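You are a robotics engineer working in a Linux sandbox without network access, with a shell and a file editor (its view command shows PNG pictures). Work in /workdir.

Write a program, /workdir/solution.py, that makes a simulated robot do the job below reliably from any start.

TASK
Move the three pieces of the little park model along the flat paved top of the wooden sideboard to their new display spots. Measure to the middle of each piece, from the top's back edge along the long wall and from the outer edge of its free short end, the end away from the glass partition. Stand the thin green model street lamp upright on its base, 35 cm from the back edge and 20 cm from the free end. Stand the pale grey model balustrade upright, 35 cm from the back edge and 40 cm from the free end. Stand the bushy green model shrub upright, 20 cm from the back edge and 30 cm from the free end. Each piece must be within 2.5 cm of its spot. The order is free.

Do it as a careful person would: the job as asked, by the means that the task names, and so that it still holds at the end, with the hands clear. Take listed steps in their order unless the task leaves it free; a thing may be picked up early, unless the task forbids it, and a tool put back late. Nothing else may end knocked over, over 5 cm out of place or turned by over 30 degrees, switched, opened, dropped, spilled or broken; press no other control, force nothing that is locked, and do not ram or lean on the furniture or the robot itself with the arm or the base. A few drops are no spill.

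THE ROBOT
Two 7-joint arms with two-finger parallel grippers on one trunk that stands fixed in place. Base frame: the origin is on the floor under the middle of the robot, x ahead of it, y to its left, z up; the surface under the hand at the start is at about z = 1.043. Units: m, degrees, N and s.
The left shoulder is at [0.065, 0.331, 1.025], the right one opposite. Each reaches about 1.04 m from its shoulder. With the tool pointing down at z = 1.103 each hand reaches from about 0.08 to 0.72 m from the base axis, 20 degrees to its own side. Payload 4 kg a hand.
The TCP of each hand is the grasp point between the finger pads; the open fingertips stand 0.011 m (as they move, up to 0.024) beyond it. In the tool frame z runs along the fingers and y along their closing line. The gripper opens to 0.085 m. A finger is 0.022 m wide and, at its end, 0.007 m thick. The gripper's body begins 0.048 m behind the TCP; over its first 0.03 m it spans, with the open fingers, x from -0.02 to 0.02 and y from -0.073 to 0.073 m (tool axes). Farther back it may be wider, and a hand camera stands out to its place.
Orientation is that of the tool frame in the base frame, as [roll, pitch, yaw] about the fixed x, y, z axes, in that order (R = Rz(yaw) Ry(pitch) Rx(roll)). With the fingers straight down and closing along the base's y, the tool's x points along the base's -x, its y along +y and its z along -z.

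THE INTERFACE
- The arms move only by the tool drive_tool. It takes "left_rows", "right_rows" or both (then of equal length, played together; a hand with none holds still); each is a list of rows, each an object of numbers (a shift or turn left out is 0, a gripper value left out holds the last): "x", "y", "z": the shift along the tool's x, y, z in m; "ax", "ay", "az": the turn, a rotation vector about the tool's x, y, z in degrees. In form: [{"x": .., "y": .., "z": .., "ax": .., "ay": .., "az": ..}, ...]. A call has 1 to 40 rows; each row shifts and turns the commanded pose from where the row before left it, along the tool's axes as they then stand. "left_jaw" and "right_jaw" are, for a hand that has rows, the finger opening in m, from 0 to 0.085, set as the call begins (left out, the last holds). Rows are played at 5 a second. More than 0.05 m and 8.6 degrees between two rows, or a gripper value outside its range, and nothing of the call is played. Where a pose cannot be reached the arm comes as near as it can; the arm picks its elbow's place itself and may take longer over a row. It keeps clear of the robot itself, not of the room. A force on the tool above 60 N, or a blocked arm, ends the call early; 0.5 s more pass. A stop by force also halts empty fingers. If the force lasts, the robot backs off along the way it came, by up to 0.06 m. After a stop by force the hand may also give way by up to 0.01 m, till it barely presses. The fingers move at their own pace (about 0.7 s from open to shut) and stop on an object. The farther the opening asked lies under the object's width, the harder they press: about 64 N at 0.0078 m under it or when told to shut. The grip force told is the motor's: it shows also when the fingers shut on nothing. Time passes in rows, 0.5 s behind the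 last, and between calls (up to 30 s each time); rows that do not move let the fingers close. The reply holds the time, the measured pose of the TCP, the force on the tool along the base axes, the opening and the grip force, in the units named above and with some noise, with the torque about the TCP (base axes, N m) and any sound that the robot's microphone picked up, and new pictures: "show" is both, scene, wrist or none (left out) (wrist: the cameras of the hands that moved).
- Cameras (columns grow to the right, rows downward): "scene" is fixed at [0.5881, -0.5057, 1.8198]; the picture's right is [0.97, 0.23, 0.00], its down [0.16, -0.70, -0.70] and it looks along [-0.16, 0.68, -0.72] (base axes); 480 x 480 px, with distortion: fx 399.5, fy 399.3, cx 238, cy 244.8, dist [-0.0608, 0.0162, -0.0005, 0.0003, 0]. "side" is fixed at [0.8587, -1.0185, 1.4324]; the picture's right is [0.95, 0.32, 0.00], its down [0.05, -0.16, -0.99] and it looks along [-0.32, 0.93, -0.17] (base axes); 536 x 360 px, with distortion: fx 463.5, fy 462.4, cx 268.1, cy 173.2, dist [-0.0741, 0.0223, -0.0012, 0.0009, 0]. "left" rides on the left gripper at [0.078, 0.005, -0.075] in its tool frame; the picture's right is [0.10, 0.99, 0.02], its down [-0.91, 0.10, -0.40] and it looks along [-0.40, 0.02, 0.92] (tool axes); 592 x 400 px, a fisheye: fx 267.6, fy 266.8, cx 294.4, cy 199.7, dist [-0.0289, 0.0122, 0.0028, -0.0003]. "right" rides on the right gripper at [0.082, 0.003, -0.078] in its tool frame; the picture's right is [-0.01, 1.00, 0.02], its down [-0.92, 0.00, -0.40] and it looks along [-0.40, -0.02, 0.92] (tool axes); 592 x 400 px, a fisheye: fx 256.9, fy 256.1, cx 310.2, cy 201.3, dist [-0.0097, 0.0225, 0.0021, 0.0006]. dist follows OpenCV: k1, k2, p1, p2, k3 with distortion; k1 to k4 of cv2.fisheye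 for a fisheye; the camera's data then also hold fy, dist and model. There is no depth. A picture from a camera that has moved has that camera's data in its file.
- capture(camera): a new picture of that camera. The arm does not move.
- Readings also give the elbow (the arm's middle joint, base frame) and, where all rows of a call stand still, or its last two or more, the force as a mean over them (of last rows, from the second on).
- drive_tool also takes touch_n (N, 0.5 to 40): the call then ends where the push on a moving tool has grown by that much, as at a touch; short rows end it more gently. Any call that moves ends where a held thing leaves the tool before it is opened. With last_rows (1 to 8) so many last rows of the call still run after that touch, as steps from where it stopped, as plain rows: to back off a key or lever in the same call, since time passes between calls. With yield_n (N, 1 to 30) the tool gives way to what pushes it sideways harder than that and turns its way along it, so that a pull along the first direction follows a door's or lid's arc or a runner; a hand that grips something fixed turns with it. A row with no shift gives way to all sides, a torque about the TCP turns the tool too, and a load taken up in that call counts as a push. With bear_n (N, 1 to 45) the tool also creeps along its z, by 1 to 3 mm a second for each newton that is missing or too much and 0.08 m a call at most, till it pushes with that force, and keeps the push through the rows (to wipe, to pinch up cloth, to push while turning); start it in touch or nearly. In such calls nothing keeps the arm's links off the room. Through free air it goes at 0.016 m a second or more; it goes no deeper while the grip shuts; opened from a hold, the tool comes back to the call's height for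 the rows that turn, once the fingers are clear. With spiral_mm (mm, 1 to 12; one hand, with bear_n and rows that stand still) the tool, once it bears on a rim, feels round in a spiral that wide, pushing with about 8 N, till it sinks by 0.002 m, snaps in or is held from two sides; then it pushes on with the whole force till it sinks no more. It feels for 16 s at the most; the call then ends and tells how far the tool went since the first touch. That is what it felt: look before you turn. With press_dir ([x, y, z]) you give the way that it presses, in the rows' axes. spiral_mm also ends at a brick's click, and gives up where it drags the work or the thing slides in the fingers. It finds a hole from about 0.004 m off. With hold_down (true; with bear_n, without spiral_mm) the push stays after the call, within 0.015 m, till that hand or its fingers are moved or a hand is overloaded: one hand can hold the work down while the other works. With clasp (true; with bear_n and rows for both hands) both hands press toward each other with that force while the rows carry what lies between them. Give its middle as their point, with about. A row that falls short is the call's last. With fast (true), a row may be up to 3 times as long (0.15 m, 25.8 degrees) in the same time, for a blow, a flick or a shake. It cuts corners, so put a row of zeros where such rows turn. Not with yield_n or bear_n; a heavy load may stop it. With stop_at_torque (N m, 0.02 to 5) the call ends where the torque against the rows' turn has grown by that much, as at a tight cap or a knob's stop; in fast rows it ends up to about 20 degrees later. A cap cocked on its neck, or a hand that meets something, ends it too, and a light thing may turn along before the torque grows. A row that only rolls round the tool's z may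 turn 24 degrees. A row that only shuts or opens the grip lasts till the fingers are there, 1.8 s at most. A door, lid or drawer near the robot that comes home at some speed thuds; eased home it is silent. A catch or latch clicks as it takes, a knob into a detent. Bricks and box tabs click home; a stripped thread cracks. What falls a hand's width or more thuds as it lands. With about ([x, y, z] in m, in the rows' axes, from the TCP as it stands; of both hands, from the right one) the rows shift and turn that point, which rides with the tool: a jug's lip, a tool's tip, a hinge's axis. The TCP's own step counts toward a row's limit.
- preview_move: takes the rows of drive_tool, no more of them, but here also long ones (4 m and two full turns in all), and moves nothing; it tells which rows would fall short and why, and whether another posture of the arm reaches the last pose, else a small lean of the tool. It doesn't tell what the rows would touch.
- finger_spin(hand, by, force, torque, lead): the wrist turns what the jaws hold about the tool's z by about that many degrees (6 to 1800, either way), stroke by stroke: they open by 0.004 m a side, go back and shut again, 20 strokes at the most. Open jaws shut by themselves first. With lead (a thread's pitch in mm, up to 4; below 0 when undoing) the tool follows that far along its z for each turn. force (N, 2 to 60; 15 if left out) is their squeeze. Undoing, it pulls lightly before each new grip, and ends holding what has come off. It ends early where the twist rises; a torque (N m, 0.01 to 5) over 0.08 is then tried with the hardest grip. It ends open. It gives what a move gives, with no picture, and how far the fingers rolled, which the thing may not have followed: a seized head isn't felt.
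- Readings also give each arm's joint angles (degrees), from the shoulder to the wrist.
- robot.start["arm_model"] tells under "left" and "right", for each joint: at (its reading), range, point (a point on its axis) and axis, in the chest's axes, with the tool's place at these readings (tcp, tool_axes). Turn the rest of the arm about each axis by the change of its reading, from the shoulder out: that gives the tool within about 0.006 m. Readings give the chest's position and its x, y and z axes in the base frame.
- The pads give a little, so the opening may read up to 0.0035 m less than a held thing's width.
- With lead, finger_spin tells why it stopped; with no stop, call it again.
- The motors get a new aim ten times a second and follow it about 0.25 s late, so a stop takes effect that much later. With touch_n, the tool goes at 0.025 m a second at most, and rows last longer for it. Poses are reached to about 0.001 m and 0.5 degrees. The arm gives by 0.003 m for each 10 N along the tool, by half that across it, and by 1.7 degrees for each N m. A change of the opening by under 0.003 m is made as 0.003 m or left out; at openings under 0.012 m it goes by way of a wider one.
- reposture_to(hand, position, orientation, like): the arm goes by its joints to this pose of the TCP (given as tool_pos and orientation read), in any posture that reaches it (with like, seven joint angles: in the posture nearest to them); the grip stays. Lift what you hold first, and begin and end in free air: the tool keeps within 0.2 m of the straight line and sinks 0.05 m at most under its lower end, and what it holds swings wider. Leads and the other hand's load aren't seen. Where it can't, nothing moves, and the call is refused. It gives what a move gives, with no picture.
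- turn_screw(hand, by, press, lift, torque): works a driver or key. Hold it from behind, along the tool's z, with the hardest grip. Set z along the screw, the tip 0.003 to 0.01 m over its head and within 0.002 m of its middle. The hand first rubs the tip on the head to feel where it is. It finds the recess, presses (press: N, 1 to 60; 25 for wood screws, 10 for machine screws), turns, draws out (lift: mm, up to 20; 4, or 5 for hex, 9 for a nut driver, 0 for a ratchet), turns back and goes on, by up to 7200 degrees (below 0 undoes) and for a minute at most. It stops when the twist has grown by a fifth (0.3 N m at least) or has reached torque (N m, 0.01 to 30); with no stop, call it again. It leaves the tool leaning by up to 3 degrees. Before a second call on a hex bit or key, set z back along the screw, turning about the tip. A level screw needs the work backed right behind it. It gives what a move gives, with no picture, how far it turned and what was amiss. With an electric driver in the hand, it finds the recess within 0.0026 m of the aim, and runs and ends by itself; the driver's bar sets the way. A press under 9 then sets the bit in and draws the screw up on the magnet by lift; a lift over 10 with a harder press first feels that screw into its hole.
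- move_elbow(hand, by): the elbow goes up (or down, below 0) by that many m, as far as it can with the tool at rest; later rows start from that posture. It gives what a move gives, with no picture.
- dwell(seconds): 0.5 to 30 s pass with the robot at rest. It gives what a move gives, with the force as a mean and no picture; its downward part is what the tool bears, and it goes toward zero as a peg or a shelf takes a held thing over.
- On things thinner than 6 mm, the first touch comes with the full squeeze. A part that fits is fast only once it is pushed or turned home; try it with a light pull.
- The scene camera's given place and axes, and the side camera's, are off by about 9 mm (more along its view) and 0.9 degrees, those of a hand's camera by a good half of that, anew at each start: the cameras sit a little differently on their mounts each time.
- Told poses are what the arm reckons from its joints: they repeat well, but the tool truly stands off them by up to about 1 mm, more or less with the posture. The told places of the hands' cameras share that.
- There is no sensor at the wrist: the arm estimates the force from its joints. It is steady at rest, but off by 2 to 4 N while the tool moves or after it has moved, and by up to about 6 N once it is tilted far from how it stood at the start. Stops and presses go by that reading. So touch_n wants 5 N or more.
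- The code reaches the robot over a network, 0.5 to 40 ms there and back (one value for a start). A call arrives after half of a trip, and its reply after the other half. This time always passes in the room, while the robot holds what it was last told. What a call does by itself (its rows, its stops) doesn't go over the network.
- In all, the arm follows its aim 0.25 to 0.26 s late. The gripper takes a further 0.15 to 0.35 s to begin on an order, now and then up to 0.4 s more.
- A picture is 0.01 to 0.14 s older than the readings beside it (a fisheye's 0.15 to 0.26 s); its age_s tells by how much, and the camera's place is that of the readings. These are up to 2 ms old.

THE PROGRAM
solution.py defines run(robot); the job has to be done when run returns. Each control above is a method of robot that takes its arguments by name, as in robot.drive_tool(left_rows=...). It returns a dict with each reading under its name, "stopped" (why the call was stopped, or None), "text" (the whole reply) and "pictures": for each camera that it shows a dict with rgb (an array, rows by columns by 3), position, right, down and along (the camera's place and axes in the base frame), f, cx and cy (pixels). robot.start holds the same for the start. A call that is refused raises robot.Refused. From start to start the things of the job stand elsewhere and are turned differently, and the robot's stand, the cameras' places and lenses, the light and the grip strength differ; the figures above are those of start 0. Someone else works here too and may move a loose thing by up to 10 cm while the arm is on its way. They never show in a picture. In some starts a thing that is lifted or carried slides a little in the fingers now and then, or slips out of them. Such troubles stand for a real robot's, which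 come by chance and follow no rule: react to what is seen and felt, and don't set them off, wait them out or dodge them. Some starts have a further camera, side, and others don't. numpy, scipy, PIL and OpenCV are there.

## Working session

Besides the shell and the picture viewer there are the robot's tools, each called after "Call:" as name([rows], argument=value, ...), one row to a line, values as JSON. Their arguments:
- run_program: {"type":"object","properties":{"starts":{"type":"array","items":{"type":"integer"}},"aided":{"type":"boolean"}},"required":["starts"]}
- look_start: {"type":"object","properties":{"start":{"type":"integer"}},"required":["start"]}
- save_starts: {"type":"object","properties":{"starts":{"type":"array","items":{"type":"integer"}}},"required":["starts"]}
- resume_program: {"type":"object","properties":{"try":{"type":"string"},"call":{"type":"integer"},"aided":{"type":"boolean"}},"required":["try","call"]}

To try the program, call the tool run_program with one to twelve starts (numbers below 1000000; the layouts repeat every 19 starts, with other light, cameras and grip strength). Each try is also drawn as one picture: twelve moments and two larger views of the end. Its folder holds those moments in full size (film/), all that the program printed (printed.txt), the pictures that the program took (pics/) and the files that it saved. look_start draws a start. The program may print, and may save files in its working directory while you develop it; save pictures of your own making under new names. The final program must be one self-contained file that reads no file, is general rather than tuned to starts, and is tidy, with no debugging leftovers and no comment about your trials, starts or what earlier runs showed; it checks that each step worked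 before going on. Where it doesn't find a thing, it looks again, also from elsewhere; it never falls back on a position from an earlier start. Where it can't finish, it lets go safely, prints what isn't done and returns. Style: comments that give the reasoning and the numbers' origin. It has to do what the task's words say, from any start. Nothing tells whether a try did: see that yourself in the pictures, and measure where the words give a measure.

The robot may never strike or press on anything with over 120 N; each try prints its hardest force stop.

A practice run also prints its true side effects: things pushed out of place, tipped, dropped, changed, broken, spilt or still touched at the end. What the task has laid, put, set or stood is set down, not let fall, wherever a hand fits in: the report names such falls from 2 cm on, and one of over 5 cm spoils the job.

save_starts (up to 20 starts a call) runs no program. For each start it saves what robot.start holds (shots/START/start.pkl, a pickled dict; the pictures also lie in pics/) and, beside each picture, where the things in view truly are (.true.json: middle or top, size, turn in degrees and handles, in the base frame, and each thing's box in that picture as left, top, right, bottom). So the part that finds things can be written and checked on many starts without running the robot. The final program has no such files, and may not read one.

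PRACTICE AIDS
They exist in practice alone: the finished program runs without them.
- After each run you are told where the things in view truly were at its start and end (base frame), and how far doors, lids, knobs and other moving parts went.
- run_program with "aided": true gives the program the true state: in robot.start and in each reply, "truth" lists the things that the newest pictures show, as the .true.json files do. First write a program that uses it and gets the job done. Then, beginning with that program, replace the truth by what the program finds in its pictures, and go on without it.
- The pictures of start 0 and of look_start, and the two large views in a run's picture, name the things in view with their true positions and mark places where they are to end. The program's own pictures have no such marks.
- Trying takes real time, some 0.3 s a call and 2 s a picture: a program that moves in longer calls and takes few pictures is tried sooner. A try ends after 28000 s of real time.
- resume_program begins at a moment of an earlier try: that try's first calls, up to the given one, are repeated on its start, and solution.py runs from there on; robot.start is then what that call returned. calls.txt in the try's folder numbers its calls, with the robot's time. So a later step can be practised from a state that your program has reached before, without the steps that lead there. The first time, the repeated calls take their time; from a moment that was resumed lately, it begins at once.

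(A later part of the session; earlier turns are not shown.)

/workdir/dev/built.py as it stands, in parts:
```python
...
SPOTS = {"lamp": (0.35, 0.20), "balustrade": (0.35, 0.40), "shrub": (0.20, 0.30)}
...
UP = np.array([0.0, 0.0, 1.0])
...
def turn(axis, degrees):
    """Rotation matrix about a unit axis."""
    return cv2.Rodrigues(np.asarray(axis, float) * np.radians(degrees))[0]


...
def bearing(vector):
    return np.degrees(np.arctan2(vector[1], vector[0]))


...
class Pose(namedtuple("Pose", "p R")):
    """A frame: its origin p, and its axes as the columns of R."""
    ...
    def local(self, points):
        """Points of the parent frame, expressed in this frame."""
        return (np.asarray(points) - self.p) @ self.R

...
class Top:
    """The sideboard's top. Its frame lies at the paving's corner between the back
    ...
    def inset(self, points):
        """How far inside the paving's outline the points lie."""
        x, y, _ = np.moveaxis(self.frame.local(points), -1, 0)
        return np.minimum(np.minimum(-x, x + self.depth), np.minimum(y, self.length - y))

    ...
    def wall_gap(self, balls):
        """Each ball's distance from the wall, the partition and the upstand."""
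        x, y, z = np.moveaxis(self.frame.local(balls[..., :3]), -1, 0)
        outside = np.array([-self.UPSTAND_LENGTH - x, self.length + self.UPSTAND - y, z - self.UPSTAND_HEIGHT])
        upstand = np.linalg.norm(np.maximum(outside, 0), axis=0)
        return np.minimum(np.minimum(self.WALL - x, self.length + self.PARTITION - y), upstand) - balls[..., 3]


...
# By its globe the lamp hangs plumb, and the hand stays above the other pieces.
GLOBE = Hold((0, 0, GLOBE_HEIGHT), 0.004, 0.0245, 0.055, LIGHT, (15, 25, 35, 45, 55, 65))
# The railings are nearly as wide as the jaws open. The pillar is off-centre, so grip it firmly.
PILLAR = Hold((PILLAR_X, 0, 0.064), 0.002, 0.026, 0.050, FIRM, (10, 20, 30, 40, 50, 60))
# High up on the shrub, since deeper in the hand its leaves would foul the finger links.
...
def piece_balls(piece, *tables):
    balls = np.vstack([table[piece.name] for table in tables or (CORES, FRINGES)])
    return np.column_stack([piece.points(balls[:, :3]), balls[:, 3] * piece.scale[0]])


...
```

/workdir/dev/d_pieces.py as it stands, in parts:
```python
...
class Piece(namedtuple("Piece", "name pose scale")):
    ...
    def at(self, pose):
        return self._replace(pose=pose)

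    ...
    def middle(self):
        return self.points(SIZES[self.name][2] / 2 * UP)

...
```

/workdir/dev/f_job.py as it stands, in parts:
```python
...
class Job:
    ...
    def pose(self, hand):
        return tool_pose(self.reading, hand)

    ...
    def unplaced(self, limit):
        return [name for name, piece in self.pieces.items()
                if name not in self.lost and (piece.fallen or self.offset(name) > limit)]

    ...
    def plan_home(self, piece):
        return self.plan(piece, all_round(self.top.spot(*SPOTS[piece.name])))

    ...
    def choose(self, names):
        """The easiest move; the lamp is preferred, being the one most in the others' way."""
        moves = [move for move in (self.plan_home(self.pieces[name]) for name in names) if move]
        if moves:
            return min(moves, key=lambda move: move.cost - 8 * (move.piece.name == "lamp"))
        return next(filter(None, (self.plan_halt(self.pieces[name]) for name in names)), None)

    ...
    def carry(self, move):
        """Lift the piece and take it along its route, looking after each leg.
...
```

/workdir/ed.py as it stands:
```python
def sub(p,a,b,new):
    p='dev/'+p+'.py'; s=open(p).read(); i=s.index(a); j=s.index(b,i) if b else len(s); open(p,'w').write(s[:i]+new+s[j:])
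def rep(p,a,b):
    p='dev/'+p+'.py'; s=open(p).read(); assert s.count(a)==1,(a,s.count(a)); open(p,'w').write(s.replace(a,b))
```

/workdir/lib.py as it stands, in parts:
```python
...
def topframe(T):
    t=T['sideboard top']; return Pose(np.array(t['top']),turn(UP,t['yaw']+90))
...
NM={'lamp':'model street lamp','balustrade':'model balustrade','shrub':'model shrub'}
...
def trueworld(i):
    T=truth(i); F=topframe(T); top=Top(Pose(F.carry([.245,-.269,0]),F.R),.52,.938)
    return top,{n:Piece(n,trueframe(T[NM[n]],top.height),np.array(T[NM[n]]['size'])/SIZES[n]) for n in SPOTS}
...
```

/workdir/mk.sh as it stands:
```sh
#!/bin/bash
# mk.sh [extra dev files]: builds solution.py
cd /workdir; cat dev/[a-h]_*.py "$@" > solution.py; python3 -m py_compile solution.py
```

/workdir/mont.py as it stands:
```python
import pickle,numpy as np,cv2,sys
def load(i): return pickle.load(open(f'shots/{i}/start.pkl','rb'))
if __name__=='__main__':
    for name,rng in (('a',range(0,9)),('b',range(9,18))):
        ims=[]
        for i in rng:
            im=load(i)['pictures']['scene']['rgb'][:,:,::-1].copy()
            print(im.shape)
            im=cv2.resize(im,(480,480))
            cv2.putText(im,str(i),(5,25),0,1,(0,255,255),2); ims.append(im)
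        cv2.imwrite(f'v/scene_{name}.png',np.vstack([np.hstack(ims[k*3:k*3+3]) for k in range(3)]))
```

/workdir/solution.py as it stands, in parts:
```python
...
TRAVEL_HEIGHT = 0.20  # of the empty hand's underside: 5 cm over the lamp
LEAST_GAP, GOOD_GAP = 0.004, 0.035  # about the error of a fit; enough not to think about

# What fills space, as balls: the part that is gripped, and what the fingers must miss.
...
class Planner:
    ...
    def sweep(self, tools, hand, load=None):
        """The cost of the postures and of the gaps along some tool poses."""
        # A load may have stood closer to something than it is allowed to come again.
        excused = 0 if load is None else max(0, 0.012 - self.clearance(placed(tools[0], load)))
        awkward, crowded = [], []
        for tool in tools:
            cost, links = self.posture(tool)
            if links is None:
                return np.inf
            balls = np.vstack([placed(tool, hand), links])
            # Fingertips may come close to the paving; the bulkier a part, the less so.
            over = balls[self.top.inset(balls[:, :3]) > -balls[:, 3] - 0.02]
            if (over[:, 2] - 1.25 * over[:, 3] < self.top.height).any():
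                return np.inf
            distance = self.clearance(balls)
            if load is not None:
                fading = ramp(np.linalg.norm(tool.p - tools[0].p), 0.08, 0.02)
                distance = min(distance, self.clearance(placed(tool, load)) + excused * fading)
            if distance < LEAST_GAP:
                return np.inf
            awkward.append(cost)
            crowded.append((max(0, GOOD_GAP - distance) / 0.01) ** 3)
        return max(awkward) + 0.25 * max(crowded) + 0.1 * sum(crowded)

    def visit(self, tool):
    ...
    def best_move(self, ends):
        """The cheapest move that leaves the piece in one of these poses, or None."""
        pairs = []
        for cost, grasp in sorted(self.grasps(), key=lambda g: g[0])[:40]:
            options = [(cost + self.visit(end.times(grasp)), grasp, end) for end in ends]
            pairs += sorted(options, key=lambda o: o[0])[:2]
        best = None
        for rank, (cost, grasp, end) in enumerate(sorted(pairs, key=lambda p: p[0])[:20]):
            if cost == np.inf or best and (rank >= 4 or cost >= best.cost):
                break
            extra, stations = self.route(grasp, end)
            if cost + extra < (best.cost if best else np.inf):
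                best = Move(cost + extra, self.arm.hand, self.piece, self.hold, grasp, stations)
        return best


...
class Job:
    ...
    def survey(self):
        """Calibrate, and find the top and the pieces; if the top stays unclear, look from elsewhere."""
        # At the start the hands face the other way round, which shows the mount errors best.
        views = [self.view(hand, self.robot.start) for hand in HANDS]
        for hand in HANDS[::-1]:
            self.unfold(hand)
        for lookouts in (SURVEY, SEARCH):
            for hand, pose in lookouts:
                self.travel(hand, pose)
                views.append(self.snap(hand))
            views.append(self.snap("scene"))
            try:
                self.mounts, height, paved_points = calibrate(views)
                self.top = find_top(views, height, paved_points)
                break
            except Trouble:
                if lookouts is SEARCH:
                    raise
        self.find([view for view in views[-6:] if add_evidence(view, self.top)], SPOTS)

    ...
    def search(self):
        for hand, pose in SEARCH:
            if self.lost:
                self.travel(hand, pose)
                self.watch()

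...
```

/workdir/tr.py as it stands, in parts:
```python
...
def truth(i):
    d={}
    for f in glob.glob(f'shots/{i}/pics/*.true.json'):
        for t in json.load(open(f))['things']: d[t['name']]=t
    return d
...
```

View /workdir/runs/014_start100/film.png

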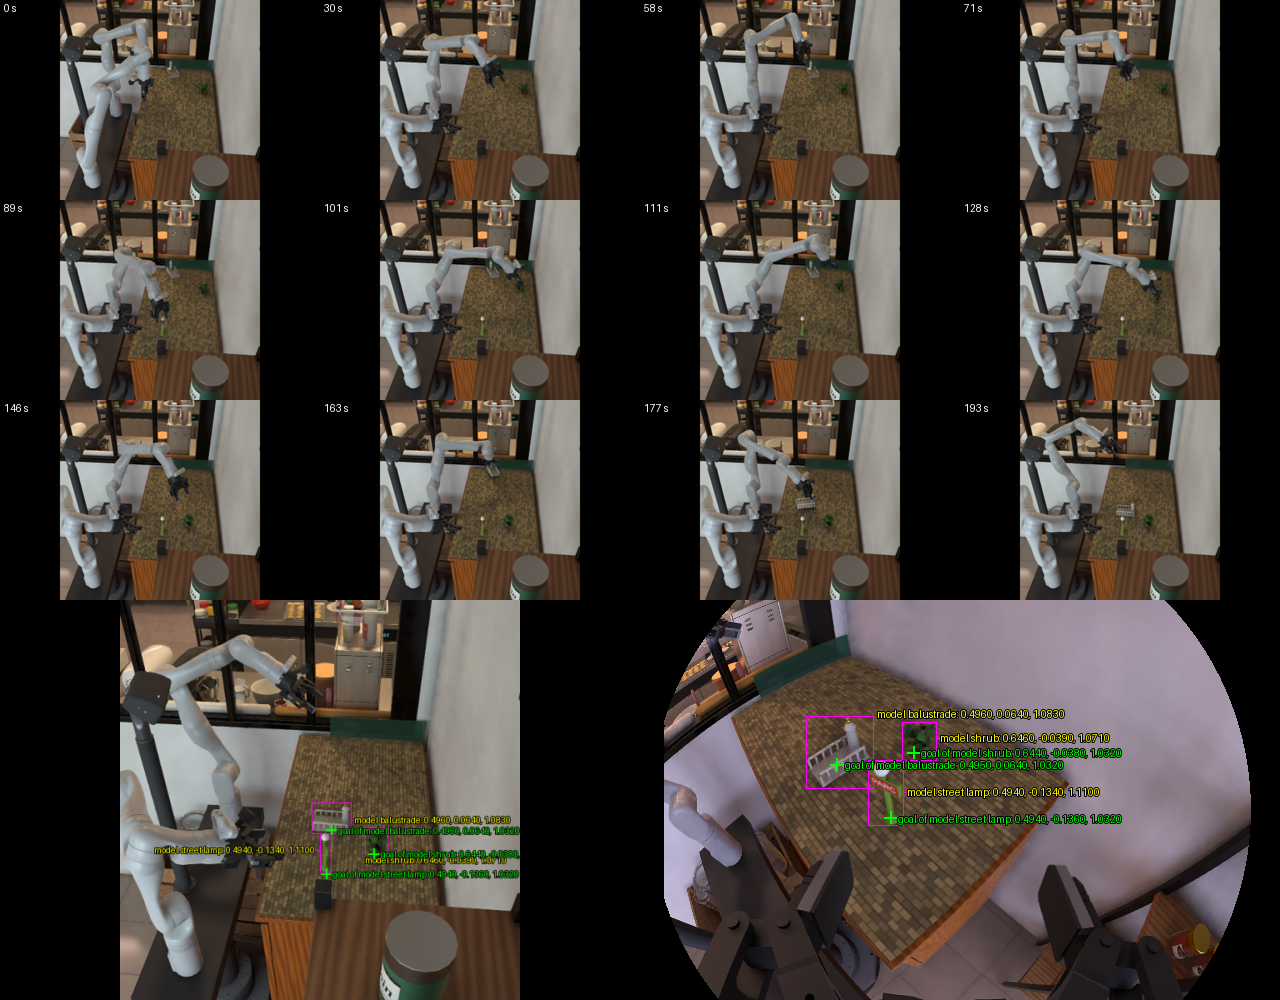

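```bash
cd /workdir && ls shots | tr '\n' ' '; cat tr.py; cat > meas.py <<'E'
# measure: lines "start lx ly lz  tx ty tyaw  bx by bz  sx sy sz"
import sys,numpy as np
for l in sys.stdin:
    v=l.split()
    if not v: continue
    s=v[0]; v=np.array(v[1:],float); a=np.radians(v[4]+90); R=np.array([[np.cos(a),-np.sin(a)],[np.sin(a),np.cos(a)]])
    print(s,[round(1e3*float(np.linalg.norm((p-v[2:4])@R-g))) for p,g in ((v[0:2],(-.1,-.08)),(v[5:7],(-.1,.12)),(v[7:9],(.05,.02)))])
E
python3 meas.py <<'E'
56 .565 -.158 .668 -.086 -93 .579 .04 .721 -.069
100 .494 -.134 .594 -.057 -90 .496 .064 .646 -.039
101 .593 -.109 .692 -.029 -89 .591 .091 .743 -.01
102 .591 -.106 .694 -.031 -91 .596 .094 .742 -.012
103 .611 -.115 .707 -.035 -87 .601 .082 .754 -.012
104 .599 -.188 .706 -.122 -96 .618 .011 .757 -.106
E
df -h /workdir | tail -1
```

```text
0 1 10 11 12 13 14 15 16 17 18 19 2 3 4 5 6 7 8 9 import json,glob,sys
from mont import load
def truth(i):
    d={}
    for f in glob.glob(f'shots/{i}/pics/*.true.json'):
        for t in json.load(open(f))['things']: d[t['name']]=t
    return d
if __name__=='__main__':
  for i in range(20):
    s=load(i); print(i,s['left_tool_pos'],s['right_tool_pos'],s['left_orientation'],s['right_orientation'],list(s['pictures']), s['pictures']['scene']['position'])
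    for n,t in sorted(truth(i).items()): print('    ',n,t.get('centre',t.get('top')),t['size'],t['yaw'],t.get('tilt'))
56 [3, 5, 2]
100 [3, 2, 3]
101 [2, 2, 2]
102 [4, 3, 2]
103 [5, 2, 2]
104 [3, 3, 2]
/dev/vda        252G  5.6G   76G   7% /
```

Call:
save_starts(starts=[5000,5001,5002,5003,5004,5005,5006,5007,5008,5009,5010,5011,5012,5013,5014,5015,5016,5017,5018,777777])

```text
shots/5000: start.pkl, pics/000_scene.true.json, pics/000_right.true.json, pics/000_left.true.json, pics/000_side.true.json
shots/5001: start.pkl, pics/000_scene.true.json, pics/000_right.true.json, pics/000_left.true.json, pics/000_side.true.json
shots/5002: start.pkl, pics/000_scene.true.json, pics/000_right.true.json, pics/000_left.true.json, pics/000_side.true.json
shots/5003: start.pkl, pics/000_scene.true.json, pics/000_right.true.json, pics/000_left.true.json, pics/000_side.true.json
shots/5004: start.pkl, pics/000_scene.true.json, pics/000_right.true.json, pics/000_left.true.json, pics/000_side.true.json
shots/5005: start.pkl, pics/000_scene.true.json, pics/000_right.true.json, pics/000_left.true.json, pics/000_side.true.json
shots/5006: start.pkl, pics/000_scene.true.json, pics/000_right.true.json, pics/000_left.true.json, pics/000_side.true.json
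shots/5007: start.pkl, pics/000_scene.true.json, pics/000_right.true.json, pics/000_left.true.json, pics/000_side.true.json
shots/5008: start.pkl, pics/000_scene.true.json, pics/000_right.true.json, pics/000_left.true.json, pics/000_side.true.json
shots/5009: start.pkl, pics/000_scene.true.json, pics/000_right.true.json, pics/000_left.true.json, pics/000_side.true.json
shots/5010: start.pkl, pics/000_scene.true.json, pics/000_right.true.json, pics/000_left.true.json, pics/000_side.true.json
shots/5011: start.pkl, pics/000_scene.true.json, pics/000_right.true.json, pics/000_left.true.json, pics/000_side.true.json
shots/5012: start.pkl, pics/000_scene.true.json, pics/000_right.true.json, pics/000_left.true.json, pics/000_side.true.json
shots/5013: start.pkl, pics/000_scene.true.json, pics/000_right.true.json, pics/000_left.true.json, pics/000_side.true.json
shots/5014: start.pkl, pics/000_scene.true.json, pics/000_right.true.json, pics/000_left.true.json, pics/000_side.true.json
shots/5015: start.pkl, pics/000_scene.true.json, pics/000_right.true.json, pics/000_left.true.json, pics/000_side.true.json
shots/5016: start.pkl, pics/000_scene.true.json, pics/000_right.true.json, pics/000_left.true.json, pics/000_side.true.json
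shots/5017: start.pkl, pics/000_scene.true.json, pics/000_right.true.json, pics/000_left.true.json, pics/000_side.true.json
shots/5018: start.pkl, pics/000_scene.true.json, pics/000_right.true.json, pics/000_left.true.json, pics/000_side.true.json
shots/777777: start.pkl, pics/000_scene.true.json, pics/000_right.true.json, pics/000_left.true.json, pics/000_side.true.json
```

```bash
cd /workdir && python3 - <<'E'
from lib import *
for i in list(range(5000,5019))+[777777]:
    A,B=truth(i),truth(i%19)
    F=topframe(B)
    print(i,i%19,' '.join(f"{n[:4]} d{np.linalg.norm(np.array(A[m]['centre'])-B[m]['centre'])*1e3:.0f} t{A[m]['tilt']} {F.local(B[m]['centre'])[:2].round(2)}" for n,m in NM.items() if m in A), np.round(B['sideboard top']['top'],2), B['sideboard top']['yaw'], [k for k in A if k not in NM.values() and k!='sideboard top'])
E
```

```text
5000 3 lamp d0 t0 [-0.26  0.62] balu d0 t0 [-0.19  0.4 ] shru d0 t0 [0.17 0.52] [ 0.68 -0.14  1.03] -96.0 []
5001 4 lamp d0 t0 [-0.06  0.19] balu d0 t0 [0.12 0.59] shru d0 t0 [0.11 0.25] [0.6  0.01 1.04] -85.0 []
5002 5 lamp d0 t0 [-0.09  0.46] balu d0 t0 [-0.08  0.6 ] shru d0 t0 [0.18 0.36] [ 0.59 -0.06  1.04] -90.0 []
5003 6 lamp d0 t0 [-0.07  0.62] balu d0 t0 [0.06 0.39] shru d0 t0 [0.08 0.62] [ 0.69 -0.03  1.03] -89.0 []
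5004 7 lamp d0 t0 [-0.09  0.53] balu d0 t0 [0.01 0.43] shru d0 t0 [-0.13  0.38] [ 0.69 -0.03  1.04] -91.0 []
5005 8 lamp d0 t0 [-0.04  0.51] balu d0 t0 [-0.16  0.57] shru d0 t0 [0.07 0.48] [ 0.71 -0.04  1.04] -87.0 []
5006 9 lamp d0 t0 [-0.21  0.27] balu d0 t0 [-0.09  0.45] shru d0 t0 [0.19 0.59] [ 0.71 -0.12  1.04] -96.0 []
5007 10 lamp d0 t0 [-0.1   0.24] balu d0 t0 [-0.19  0.61] shru d0 t0 [-0.01  0.47] [ 0.67 -0.01  1.05] -88.0 []
5008 11 lamp d0 t0 [-0.24  0.31] balu d0 t0 [-0.08  0.45] shru d0 t0 [-0.25  0.62] [ 0.66 -0.09  1.04] -93.0 []
5009 12 lamp d0 t0 [-0.16  0.58] balu d0 t0 [-0.08  0.44] shru d0 t0 [0.1  0.62] [ 0.74 -0.    1.05] -83.0 []
5010 13 lamp d0 t0 [-0.13  0.35] balu d0 t0 [0.   0.44] shru d0 t0 [-0.2  0.6] [ 0.69 -0.13  1.05] -94.0 []
5011 14 lamp d0 t0 [-0.17  0.61] balu d0 t0 [-0.11  0.29] shru d0 t0 [0.14 0.49] [0.72 0.01 1.05] -89.0 ['rolling pin', 'silicone spatula', 'utensil beaker']
5012 15 lamp d0 t0 [-0.22  0.39] balu d0 t0 [-0.11  0.59] shru d0 t0 [0.11 0.6 ] [ 0.65 -0.12  1.05] -94.0 []
5013 16 lamp d0 t0 [-0.21  0.32] balu d0 t0 [-0.09  0.44] shru d0 t0 [0.19 0.36] [ 0.65 -0.12  1.04] -96.0 []
5014 17 lamp d0 t0 [0.13 0.57] balu d0 t0 [-0.21  0.55] shru d0 t0 [0.13 0.38] [0.72 0.01 1.04] -85.0 []
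5015 18 lamp d0 t0 [-0.1   0.52] balu d0 t0 [-0.06  0.29] shru d0 t0 [0.09 0.64] [ 0.67 -0.09  1.05] -93.0 []
5016 0 lamp d1 t0 [-0.05  0.59] balu d1 t0 [0.01 0.39] shru d1 t0 [0.15 0.34] [0.6  0.01 1.04] -84.0 []
5017 1 lamp d0 t0 [-0.13  0.33] balu d0 t0 [-0.03  0.59] shru d0 t0 [0.21 0.55] [ 0.66 -0.05  1.04] -88.0 []
5018 2 lamp d0 t0 [-0.25  0.41] balu d0 t0 [-0.02  0.55] shru d1 t0 [0.13 0.33] [0.65 0.04 1.04] -85.0 ['rolling pin']
777777 12 lamp d0 t0 [-0.16  0.58] balu d0 t0 [-0.08  0.44] shru d0 t0 [0.1  0.62] [ 0.74 -0.    1.05] -83.0 []
```

```bash
cd /workdir && cat > t37.py <<'E'
from lib import *
import sys
from multiprocessing import Pool
cv2.setNumThreads(1)
class R: pass
def world(k):
    rng=np.random.default_rng(k); i=k%19; top0,W0=trueworld(i); r=R(); r.start=load(i); J=Job(r)
    F=Pose(np.array([rng.uniform(.58,.75),rng.uniform(-.15,.05),top0.height]),turn(UP,rng.uniform(-7.5,7.5)))
    top=Top(Pose(F.carry([.245,-.269,0]),F.R),.52,.938); W={}
    for n in SPOTS:
        while True:
            p=W0[n].at(Pose(F.carry([rng.uniform(-.26,.22),rng.triangular(.18,.65,.65),0]),turn(UP,rng.uniform(0,360) if n=='shrub' or k%2 else rng.uniform(-85,-25)))); b=piece_balls(p)
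            if top.wall_gap(b).min()>0.003 and (top.inset(b[b[:,2]<top.height+.015,:3])).min()>0 and all(np.linalg.norm(o.pose.p-p.pose.p)>.12 for o in W.values()): break
        W[n]=p
    J.top=top; J.pieces=W; J.lost=set(); J.active='left'
    return J,F
def one(k):
    J,F=world(k); W=J.pieces; top=J.top; worst=0
    for c in range(7):
        u=J.unplaced(.015)
        if not u: return k,worst,None,c
        m=J.choose(u)
        if m is None: break
        worst=max(worst,m.cost); W[m.piece.name]=m.piece.at(m.stations[-1])
    return k,worst,f"{k} left "+' '.join(f"{n}{W[n].middle[:2].round(2)} loc{F.local(W[n].middle)[:2].round(2)} yaw{bearing(W[n].pose.R[:,0]):.0f}" for n in u),c
if __name__=='__main__':
  Rr=[]
  with Pool(2) as P:
    for r in P.imap_unordered(one,eval(sys.argv[1]),1):
      Rr.append(r)
      print(r[2] or f"ok {r[0]} {r[1]:.1f} {r[3]}",flush=True)
  print(len(Rr),np.percentile([r[1] for r in Rr],[50,90,100]))
E
(OMP_NUM_THREADS=1 OPENBLAS_NUM_THREADS=1 nohup python3 t37.py "range(200)" > t37.out 2>&1 &) ; sleep 570; wc -l t37.out; grep -v ^ok t37.out; python3 - <<'E'
from tr import truth
for n in ('model street lamp','model balustrade','model shrub'): print(n,[truth(i)[n]['yaw'] for i in range(19)])
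E
```

```text
155 t37.out
72 left shrub[0.96 0.46] loc[0.2  0.63] yaw125
82 left lamp[0.99 0.48] loc[0.21 0.48] yaw-29
model street lamp [-39.0, -64.0, -58.0, -63.0, -55.0, -63.0, -57.0, -68.0, -49.0, -56.0, -59.0, -82.0, -38.0, -77.0, -61.0, -77.0, -67.0, -54.0, -53.0]
model balustrade [-47.0, -59.0, -48.0, -55.0, -54.0, -67.0, -36.0, -68.0, -33.0, -75.0, -44.0, -46.0, -53.0, -40.0, -46.0, -67.0, -75.0, -50.0, -69.0]
model shrub [-157.0, -123.0, 79.0, 146.0, -123.0, -59.0, -78.0, 153.0, 153.0, -146.0, 41.0, 21.0, -65.0, 59.0, -93.0, -11.0, -114.0, -143.0, 155.0]
```

```bash
cd /workdir && sleep 170; grep -v ^ok t37.out; awk '$4>3' t37.out | grep ^ok; sort -k3 -n -r t37.out | head -8; python3 - <<'E'
from ed import *
rep('e_plan',"LIGHT, (15, 25, 35, 45, 55, 65))","LIGHT, range(15, 76, 10))")
rep('e_plan',"FIRM, (10, 20, 30, 40, 50, 60))","FIRM, range(10, 71, 10))")
E
OMP_NUM_THREADS=1 python3 t37.py "[72,82]"
```

```text
72 left shrub[0.96 0.46] loc[0.2  0.63] yaw125
82 left lamp[0.99 0.48] loc[0.21 0.48] yaw-29
159 left lamp[0.96 0.59] loc[0.22 0.63] yaw58
200 [ 4.9248687  12.09893733 28.24655326]
ok 52 28.2 3
ok 19 27.0 3
ok 42 25.6 3
ok 27 25.4 3
ok 7 23.7 3
ok 60 16.8 3
ok 97 16.4 3
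ok 178 16.3 3
ok 82 7.2 3
72 left shrub[0.96 0.46] loc[0.2  0.63] yaw125
2 [6.65425657 7.12124746 7.23799518]
```

```bash
cd /workdir && cat > t38.py <<'E'
from lib import *
import sys
from multiprocessing import Pool
cv2.setNumThreads(1)
class R: pass
XS=[.22,.2,.18,.16,.13]; YS=[.64,.625,.61,.59,.56]
def one(a):
    i,n,x,y=a; top,W=trueworld(i); F=topframe(truth(i)); r=R(); r.start=load(i); J=Job(r)
    p=W[n].at(Pose(F.carry([x,y,0]),W[n].pose.R))
    if top.wall_gap(piece_balls(p)).min()<-0.002: return '  . '
    J.top=top; J.pieces={n:p}; J.lost=set(); J.active='left'
    m=J.plan_home(p)
    return '  X ' if m is None else f"{m.cost:3.0f} "
if __name__=='__main__':
  with Pool(2) as P:
    for i in eval(sys.argv[1]):
      res={n:P.map(one,[(i,n,x,y) for x in XS for y in YS],1) for n in SPOTS}
      print('layout',i,YS)
      for a,x in enumerate(XS): print(f"{x:.2f}",' | '.join(''.join(res[n][a*5:a*5+5]) for n in SPOTS),flush=True)
E
OMP_NUM_THREADS=1 OPENBLAS_NUM_THREADS=1 timeout 560 python3 t38.py "[0,9,12,14]"
```

```text
layout 0 [0.64, 0.625, 0.61, 0.59, 0.56]
0.22  30  20  14  13  11  |   .   .   .   .   .  |   .   X   X  16  11 
0.20  22  13   9   5   3  |   .   .   .   .   .  |   .  23  12   5   4 
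0.18  16  13   9   4   3  |   .   .   .  10   5  |   .  17   9   3   2 
0.16  14  10   9   4   3  |   .   .   .   9   1  |   .  15   9   3   1 
0.13  13  10   9   4   3  |   .   .   .   9   1  |   .  13   9   3   1 
layout 9 [0.64, 0.625, 0.61, 0.59, 0.56]
0.22  33  23  21  12  13  |   .   .   .   .   .  |   .   .   .   .   . 
0.20  26  15  10   7   6  |   .   .   .   .   .  |   .   X  13   8   7 
0.18  25  15  10   6   6  |   .   .   .   X   4  |   .   X   8   4   4 
0.16  25  15  10   6   6  |   .   .   .  26   2  |   .  24   7   4   4 
0.13  22  14   9   5   5  |   .   .   .  23   2  |   .  22   7   3   3 
layout 12 [0.64, 0.625, 0.61, 0.59, 0.56]
0.22  30  22  14  14  11  |   .   .   .   .   .  |   .   .   .   .   . 
0.20  24  14  10   6   4  |   .   .   .   .   .  |   .  23  11   9   8 
0.18  24  14  10   6   3  |   .   .   .  17   6  |   .  22   7   2   3 
0.16  24  14  10   6   3  |   .   .   .  16   1  |   .  16   6   2   2 
0.13  21  14  10   6   3  |   .   .   .  16   1  |   .  16   5   2   2 
layout 14 [0.64, 0.625, 0.61, 0.59, 0.56]
0.22  38  30  22  16  15  |   .   .   .   .   .  |   .   X   X  15  10 
0.20  22  19  14  10   9  |   .   .   .   .   .  |   .   X  10   6   4 
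0.18  21  16  14  10   9  |   .   .   .  11   6  |   .   X   9   3   2 
0.16  17  14  12  10   9  |   .   .   .  11   2  |   .  20   9   3   2 
0.13  16  12  10  10   9  |   .   .   .  10   2  |   .  17   7   3   1 
```

```bash
cd /workdir && cat > t39.py <<'E'
import lib,t38,t37
for g in (0.002,0.0,-0.002):
    lib.LEAST_GAP=g
    print(g,[t38.one(a) for a in [(0,'shrub',.22,.625),(0,'shrub',.22,.61),(9,'shrub',.2,.625),(9,'shrub',.18,.625),(9,'balustrade',.18,.59),(14,'shrub',.22,.625),(14,'shrub',.22,.61),(14,'shrub',.2,.625),(14,'shrub',.18,.625)]],[t37.one(k)[1:3] for k in (72,159)],flush=True)
E
OMP_NUM_THREADS=1 timeout 560 python3 t39.py
```

```text
0.002 ['  X ', ' 29 ', '  X ', '  X ', ' 26 ', '  X ', ' 28 ', '  X ', ' 27 '] [(np.float64(6.070517961513165), '72 left shrub[0.96 0.46] loc[0.2  0.63] yaw125'), (np.float64(24.7548704635618), None)]
0.0 ['  X ', ' 29 ', '  X ', ' 28 ', ' 26 ', '  X ', ' 28 ', '  X ', ' 27 '] [(np.float64(6.070517961513165), '72 left shrub[0.96 0.46] loc[0.2  0.63] yaw125'), (np.float64(24.7548704635618), None)]
-0.002 ['  X ', ' 29 ', '  X ', ' 28 ', ' 26 ', '  X ', ' 28 ', ' 33 ', ' 27 '] [(np.float64(6.070517961513165), '72 left shrub[0.96 0.46] loc[0.2  0.63] yaw125'), (np.float64(24.7548704635618), None)]
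```

```bash
cd /workdir && python3 - <<'E'
from ed import *
rep('e_plan',"""LEAST_GAP, GOOD_GAP = 0.004, 0.035  # about the error of a fit; enough not to think about
""","""TIGHT_GAP, GOOD_GAP = 0.004, 0.035  # about the error of a fit; enough not to think about
LAST_RESORT = 100     # the cost of a tight gap: more than any other move costs in all
""")
rep('e_plan',"        awkward, crowded = [], []\n","        awkward, gaps = [], []\n")
rep('e_plan',"""            if distance < LEAST_GAP:
                return np.inf
            awkward.append(cost)
            crowded.append((max(0, GOOD_GAP - distance) / 0.01) ** 3)
        return max(awkward) + 0.25 * max(crowded) + 0.1 * sum(crowded)
""","""            if distance < 0:
                return np.inf
            awkward.append(cost)
            gaps.append(distance)
        crowded = [(max(0, GOOD_GAP - distance) / 0.01) ** 3 for distance in gaps]
        return max(awkward) + 0.25 * max(crowded) + 0.1 * sum(crowded) + LAST_RESORT * (min(gaps) < TIGHT_GAP)
""")
rep('e_plan',"best and (rank >= 4 or cost >= best.cost)","best and (cost >= best.cost or rank >= 4 and best.cost < LAST_RESORT)")
rep('f_job',"# At the start the hands face the other way round, which shows the mount errors best.","# In their first pictures the hands face the other way round, which shows the mount errors best.")
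E
OMP_NUM_THREADS=1 timeout 560 python3 t37.py "[159,82,52,19,42,27,7]"; OMP_NUM_THREADS=1 timeout 400 python3 t35.py "range(38)" | tail -40 | tr '\n' ';'; ./mk.sh; python3 -m pyflakes solution.py 2>&1 | head; awk 'length>120' solution.py; wc -l solution.py
```

```text
ok 82 7.2 3
ok 159 24.8 3
ok 19 27.0 3
ok 52 28.2 3
ok 42 25.6 3
ok 27 25.4 3
ok 7 23.7 3
7 [25.39376072 27.49596902 28.24655326]
ok 0 3.3;ok 2 2.2;ok 1 14.5;ok 3 7.5;ok 4 12.1;ok 5 19.0;ok 6 9.0;ok 8 5.9;ok 7 3.5;ok 9 7.4;ok 10 9.9;ok 11 5.4;ok 12 15.9;ok 14 5.0;ok 13 5.6;ok 16 3.9;ok 15 14.0;ok 17 5.8;ok 19 5.6;ok 18 22.3;ok 21 3.1;ok 20 14.3;ok 22 7.1;ok 23 0.8;ok 24 10.5;ok 25 9.0;ok 27 2.7;ok 26 7.0;ok 28 7.5;ok 29 9.6;ok 30 5.6;ok 31 15.9;ok 32 5.6;ok 33 4.4;ok 35 1.5;ok 34 28.4;ok 36 8.5;ok 37 22.3;38 [ 7.26972135 16.83709624 28.42696068];
python3.13: No module named pyflakes
1298 solution.py
```

```bash
cd /workdir && python3 - <<'E'
import ast,re
s=open('solution.py').read(); t=ast.parse(s)
names=set()
for n in ast.walk(t):
    if isinstance(n,(ast.FunctionDef,ast.ClassDef)): names.add(n.name)
    if isinstance(n,ast.Name) and isinstance(n.ctx,ast.Store): names.add(n.id)
    if isinstance(n,ast.Attribute) and isinstance(n.ctx,ast.Store): names.add(n.attr)
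    if isinstance(n,ast.arg): names.add(n.arg)
print([n for n in names if len(re.findall(r'\b'+n+r'\b',s))<2])
print([l for l in s.split('\n') if re.search(r'open\(|pickle|truth|trial|\btry\b.*#|\bruns?\b|\bstarts\b',l)])
E
```

```text
['run']
['        trial = varied(values)', '        oddness = (((trial.scale - 1) / 0.08) ** 4).sum()  # sizes differ by some percent only', '        return 10 * oddness * len(shots) - sum(shot.judge(trial)[0] for shot in shots)', 'def run(robot):']
```

Call:
run_program(starts=[105,106,107,108,109,110,111,112,114,115,116,117])

```text
start 105: the program ran to its end; ended at 234 s after 179 calls; force stops 0; side effects: none; picture: runs/016_start105/film.png
truly, at the start (base frame, m): model street lamp middle [0.555, 0.233, 1.123], turned -59.0 degrees; sideboard top top [0.667, -0.008, 1.054], turned -88.0 degrees; model balustrade middle [0.459, 0.596, 1.101], turned -44.0 degrees; model shrub middle [0.643, 0.466, 1.089], turned 41.0 degrees
truly, at the end (base frame, m): model street lamp middle [0.57, -0.087, 1.123], turned -56.0 degrees; sideboard top top [0.667, -0.008, 1.054], turned -88.0 degrees; model balustrade middle [0.563, 0.111, 1.101], turned -106.0 degrees; model shrub middle [0.716, 0.016, 1.089], turned 45.0 degrees
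Planning anew: the shrub is not where it was
Done: the lamp stands 35.0 cm from the back edge and 20.2 cm from the free end.
Done: the balustrade stands 35.0 cm from the back edge and 39.9 cm from the free end.
Done: the shrub stands 20.0 cm from the back edge and 29.9 cm from the free end.

start 106: the program ran to its end; ended at 205 s after 167 calls; force stops 0; side effects: none; picture: runs/016_start106/film.png
truly, at the start (base frame, m): model street lamp middle [0.437, 0.233, 1.115], turned -82.0 degrees; sideboard top top [0.663, -0.088, 1.04], turned -93.0 degrees; model balustrade middle [0.603, 0.366, 1.087], turned -46.0 degrees; model shrub middle [0.443, 0.541, 1.076], turned 21.0 degrees
truly, at the end (base frame, m): model street lamp middle [0.562, -0.163, 1.115], turned -72.0 degrees; sideboard top top [0.663, -0.088, 1.04], turned -93.0 degrees; model balustrade middle [0.574, 0.036, 1.087], turned -90.0 degrees; model shrub middle [0.72, -0.07, 1.076], turned -45.0 degrees
Planning anew: the shrub is not where it was
Done: the lamp stands 35.0 cm from the back edge and 20.0 cm from the free end.
Done: the balustrade stands 35.1 cm from the back edge and 39.8 cm from the free end.
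Done: the shrub stands 19.9 cm from the back edge and 30.0 cm from the free end.

start 107: the program ran to its end; ended at 208 s after 180 calls; force stops 0; side effects: none; picture: runs/016_start107/film.png
truly, at the start (base frame, m): model street lamp middle [0.515, 0.55, 1.121], turned -38.0 degrees; sideboard top top [0.742, -0.003, 1.049], turned -83.0 degrees; model balustrade middle [0.612, 0.426, 1.091], turned -53.0 degrees; model shrub middle [0.769, 0.63, 1.086], turned -65.0 degrees
truly, at the end (base frame, m): model street lamp middle [0.651, -0.092, 1.121], turned -69.0 degrees; sideboard top top [0.742, -0.003, 1.049], turned -83.0 degrees; model balustrade middle [0.627, 0.107, 1.091], turned -134.0 degrees; model shrub middle [0.789, 0.023, 1.086], turned -135.0 degrees
Planning anew: the balustrade is not where it was
Done: the lamp stands 35.0 cm from the back edge and 20.1 cm from the free end.
Done: the balustrade stands 35.1 cm from the back edge and 40.0 cm from the free end.
Done: the shrub stands 20.1 cm from the back edge and 30.0 cm from the free end.

start 108: the program ran to its end; ended at 189 s after 162 calls; force stops 0; side effects: none; picture: runs/016_start108/film.png
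truly, at the start (base frame, m): model street lamp middle [0.59, 0.22, 1.128], turned -77.0 degrees; sideboard top top [0.692, -0.133, 1.052], turned -94.0 degrees; model balustrade middle [0.723, 0.306, 1.096], turned -40.0 degrees; model shrub middle [0.533, 0.476, 1.09], turned 59.0 degrees
truly, at the end (base frame, m): model street lamp middle [0.587, -0.205, 1.128], turned -74.0 degrees; sideboard top top [0.692, -0.133, 1.052], turned -94.0 degrees; model balustrade middle [0.602, -0.005, 1.096], turned -105.0 degrees; model shrub middle [0.744, -0.114, 1.09], turned 16.0 degrees; rolling pin middle [0.596, 0.643, 1.114], turned -4.0 degrees
Done: the lamp stands 35.0 cm from the back edge and 20.0 cm from the free end.
Done: the balustrade stands 34.9 cm from the back edge and 40.0 cm from the free end.
Done: the shrub stands 19.9 cm from the back edge and 29.9 cm from the free end.

start 109: the program ran to its end; ended at 181 s after 163 calls; force stops 0; side effects: none; picture: runs/016_start109/film.png
truly, at the start (base frame, m): model street lamp middle [0.542, 0.617, 1.127], turned -61.0 degrees; sideboard top top [0.721, 0.014, 1.052], turned -89.0 degrees; model balustrade middle [0.608, 0.306, 1.096], turned -46.0 degrees; model shrub middle [0.852, 0.508, 1.088], turned -93.0 degrees; rolling pin middle [-0.047, 0.764, 1.113], turned 1.0 degrees; silicone spatula middle [0.258, 0.951, 1.03], turned -62.0 degrees; rolling pin middle [0.558, 0.778, 1.113], turned 1.0 degrees; utensil beaker middle [0.251, 0.947, 0.968], turned -22.0 degrees; silicone spatula middle [0.506, 0.874, 1.041], turned -13.0 degrees
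truly, at the end (base frame, m): model street lamp middle [0.623, -0.063, 1.127], turned 179.0 degrees; sideboard top top [0.721, 0.014, 1.052], turned -89.0 degrees; model balustrade middle [0.616, 0.135, 1.096], turned -75.0 degrees; model shrub middle [0.769, 0.036, 1.088], turned -134.0 degrees
Done: the lamp stands 34.8 cm from the back edge and 20.3 cm from the free end.
Done: the balustrade stands 35.0 cm from the back edge and 40.0 cm from the free end.
Done: the shrub stands 20.0 cm from the back edge and 30.0 cm from the free end.

start 110: the program ran to its end; ended at 213 s after 193 calls; force stops 0; side effects: none; picture: runs/016_start110/film.png
truly, at the start (base frame, m): model street lamp middle [0.459, 0.283, 1.117], turned -77.0 degrees; sideboard top top [0.648, -0.122, 1.047], turned -94.0 degrees; model balustrade middle [0.576, 0.471, 1.089], turned -67.0 degrees; model shrub middle [0.799, 0.472, 1.082], turned -11.0 degrees
truly, at the end (base frame, m): model street lamp middle [0.544, -0.191, 1.117], turned -75.0 degrees; sideboard top top [0.648, -0.122, 1.047], turned -94.0 degrees; model balustrade middle [0.556, 0.008, 1.089], turned -105.0 degrees; model shrub middle [0.699, -0.107, 1.082], turned -99.0 degrees; rolling pin middle [0.555, 0.654, 1.109], turned -4.0 degrees
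Planning anew: the balustrade has slid in the fingers
Done: the lamp stands 34.9 cm from the back edge and 20.1 cm from the free end.
Done: the balustrade stands 35.0 cm from the back edge and 40.1 cm from the free end.
Done: the shrub stands 20.1 cm from the back edge and 29.7 cm from the free end.

start 111: the program ran to its end; ended at 207 s after 193 calls; force stops 0; side effects: none; picture: runs/016_start111/film.png
truly, at the start (base frame, m): model street lamp middle [0.481, 0.227, 1.121], turned -67.0 degrees; sideboard top top [0.654, -0.117, 1.045], turned -96.0 degrees; model balustrade middle [0.611, 0.325, 1.093], turned -75.0 degrees; model shrub middle [0.877, 0.226, 1.081], turned -114.0 degrees
truly, at the end (base frame, m): model street lamp middle [0.548, -0.184, 1.121], turned -74.0 degrees; sideboard top top [0.654, -0.117, 1.045], turned -96.0 degrees; model balustrade middle [0.568, 0.015, 1.093], turned -90.0 degrees; model shrub middle [0.708, -0.101, 1.081], turned -150.0 degrees; rolling pin middle [0.585, 0.662, 1.105], turned -6.0 degrees
Planning anew: the balustrade has slid in the fingers
Planning anew: the balustrade is not where it was
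Done: the lamp stands 35.0 cm from the back edge and 20.0 cm from the free end.
Done: the balustrade stands 34.9 cm from the back edge and 40.1 cm from the free end.
Done: the shrub stands 20.0 cm from the back edge and 29.9 cm from the free end.

start 112: the program ran to its end; ended at 196 s after 167 calls; force stops 0; side effects: none; picture: runs/016_start112/film.png
truly, at the start (base frame, m): model street lamp middle [0.795, 0.588, 1.119], turned -54.0 degrees; sideboard top top [0.715, 0.006, 1.042], turned -85.0 degrees; model balustrade middle [0.46, 0.54, 1.087], turned -50.0 degrees; model shrub middle [0.807, 0.397, 1.08], turned -143.0 degrees
truly, at the end (base frame, m): model street lamp middle [0.621, -0.078, 1.119], turned 180.0 degrees; sideboard top top [0.715, 0.006, 1.042], turned -85.0 degrees; model balustrade middle [0.603, 0.118, 1.087], turned -105.0 degrees; model shrub middle [0.76, 0.028, 1.08], turned 152.0 degrees
Done: the lamp stands 34.9 cm from the back edge and 20.2 cm from the free end.
Done: the balustrade stands 35.1 cm from the back edge and 40.0 cm from the free end.
Done: the shrub stands 20.0 cm from the back edge and 29.8 cm from the free end.

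start 114: the program ran to its end; ended at 243 s after 233 calls; force stops 0; side effects: none; picture: runs/016_start114/film.png
truly, at the start (base frame, m): model street lamp middle [0.488, 0.598, 1.119], turned -39.0 degrees; sideboard top top [0.602, 0.012, 1.043], turned -84.0 degrees; model balustrade middle [0.569, 0.4, 1.085], turned -47.0 degrees; model shrub middle [0.718, 0.368, 1.079], turned -157.0 degrees
truly, at the end (base frame, m): model street lamp middle [0.508, -0.078, 1.119], turned -179.0 degrees; sideboard top top [0.602, 0.012, 1.043], turned -84.0 degrees; model balustrade middle [0.49, 0.12, 1.085], turned -135.0 degrees; model shrub middle [0.647, 0.038, 1.079], turned 151.0 degrees
Planning anew: the balustrade has slid in the fingers
Planning anew: the balustrade is not where it was
Planning anew: the balustrade has slid in the fingers
Done: the lamp stands 35.3 cm from the back edge and 20.0 cm from the free end.
Done: the balustrade stands 34.9 cm from the back edge and 39.9 cm from the free end.
Done: the shrub stands 20.1 cm from the back edge and 30.1 cm from the free end.

start 115: the program ran to its end; ended at 210 s after 163 calls; force stops 0; side effects: none; picture: runs/016_start115/film.png
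truly, at the start (base frame, m): model street lamp middle [0.52, 0.267, 1.117], turned -64.0 degrees; sideboard top top [0.657, -0.054, 1.044], turned -88.0 degrees; model balustrade middle [0.606, 0.536, 1.087], turned -59.0 degrees; model shrub middle [0.843, 0.5, 1.08], turned -123.0 degrees
truly, at the end (base frame, m): model street lamp middle [0.561, -0.134, 1.117], turned -71.0 degrees; sideboard top top [0.657, -0.054, 1.044], turned -88.0 degrees; model balustrade middle [0.554, 0.065, 1.087], turned -150.0 degrees; model shrub middle [0.708, -0.03, 1.08], turned -134.0 degrees
Done: the lamp stands 34.9 cm from the back edge and 20.1 cm from the free end.
Done: the balustrade stands 35.0 cm from the back edge and 40.0 cm from the free end.
Done: the shrub stands 20.0 cm from the back edge and 30.1 cm from the free end.

start 116: the program ran to its end; ended at 217 s after 196 calls; force stops 0; side effects: none; picture: runs/016_start116/film.png
truly, at the start (base frame, m): model street lamp middle [0.361, 0.434, 1.116], turned -58.0 degrees; sideboard top top [0.65, 0.042, 1.045], turned -85.0 degrees; model balustrade middle [0.587, 0.587, 1.093], turned -48.0 degrees; model shrub middle [0.751, 0.383, 1.083], turned 79.0 degrees
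truly, at the end (base frame, m): model street lamp middle [0.56, -0.044, 1.116], turned -60.0 degrees; sideboard top top [0.65, 0.042, 1.045], turned -85.0 degrees; model balustrade middle [0.541, 0.154, 1.093], turned -74.0 degrees; model shrub middle [0.698, 0.068, 1.083], turned 45.0 degrees
Planning anew: the balustrade is not where it was
Planning anew: the left hand did not arrive: stopped in row 18 (left hand): the held thing left the tool; the commanded pose is now the measured one
Done: the lamp stands 34.8 cm from the back edge and 20.1 cm from the free end.
Done: the balustrade stands 34.9 cm from the back edge and 40.0 cm from the free end.
Done: the shrub stands 20.1 cm from the back edge and 30.0 cm from the free end.

start 117: the program ran to its end; ended at 198 s after 167 calls; force stops 0; side effects: none; picture: runs/016_start117/film.png
truly, at the start (base frame, m): model street lamp middle [0.489, 0.503, 1.106], turned -63.0 degrees; sideboard top top [0.68, -0.138, 1.034], turned -96.0 degrees; model balustrade middle [0.532, 0.278, 1.079], turned -55.0 degrees; model shrub middle [0.908, 0.361, 1.069], turned 146.0 degrees
truly, at the end (base frame, m): model street lamp middle [0.573, -0.203, 1.106], turned 166.0 degrees; sideboard top top [0.68, -0.138, 1.034], turned -96.0 degrees; model balustrade middle [0.594, -0.007, 1.079], turned -105.0 degrees; model shrub middle [0.731, -0.122, 1.069], turned 121.0 degrees
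Done: the lamp stands 35.0 cm from the back edge and 20.3 cm from the free end.
Done: the balustrade stands 34.9 cm from the back edge and 40.0 cm from the free end.
Done: the shrub stands 19.9 cm from the back edge and 29.9 cm from the free end.
```

```bash
cd /workdir && python3 meas.py <<'E'
105 .57 -.087 .667 -.008 -88 .563 .111 .716 .016
106 .562 -.163 .663 -.088 -93 .574 .036 .72 -.07
107 .651 -.092 .742 -.003 -83 .627 .107 .789 .023
108 .587 -.205 .692 -.133 -94 .602 -.005 .744 -.114
109 .623 -.063 .721 .014 -89 .616 .135 .769 .036
110 .544 -.191 .648 -.122 -94 .556 .008 .699 -.107
111 .548 -.184 .654 -.117 -96 .568 .015 .708 -.101
112 .621 -.078 .715 .006 -85 .603 .118 .76 .028
114 .508 -.078 .602 .012 -84 .49 .12 .647 .038
115 .561 -.134 .657 -.054 -88 .554 .065 .708 -.03
116 .56 -.044 .65 .042 -85 .541 .154 .698 .068
117 .573 -.203 .68 -.138 -96 .594 -.007 .731 -.122
E
grep -n "left the tool" runs/016_start116/calls.txt | cut -c1-200; sed -n 1,6p runs/016_start116/calls.txt | cut -c1-200; ls runs/016_start116/pics | wc -l
```

```text
105 [4, 3, 2]
106 [3, 5, 6]
107 [3, 3, 0]
108 [1, 2, 3]
109 [5, 4, 2]
110 [4, 3, 1]
111 [3, 2, 3]
112 [5, 2, 4]
114 [3, 1, 3]
115 [4, 3, 3]
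116 [4, 2, 2]
117 [4, 2, 2]
1 5.4 s reposture_to
2 6.4 s drive_tool
3 14.6 s reposture_to
4 15.5 s drive_tool
5 15.6 s preview_move
6 17.5 s drive_tool
222
```

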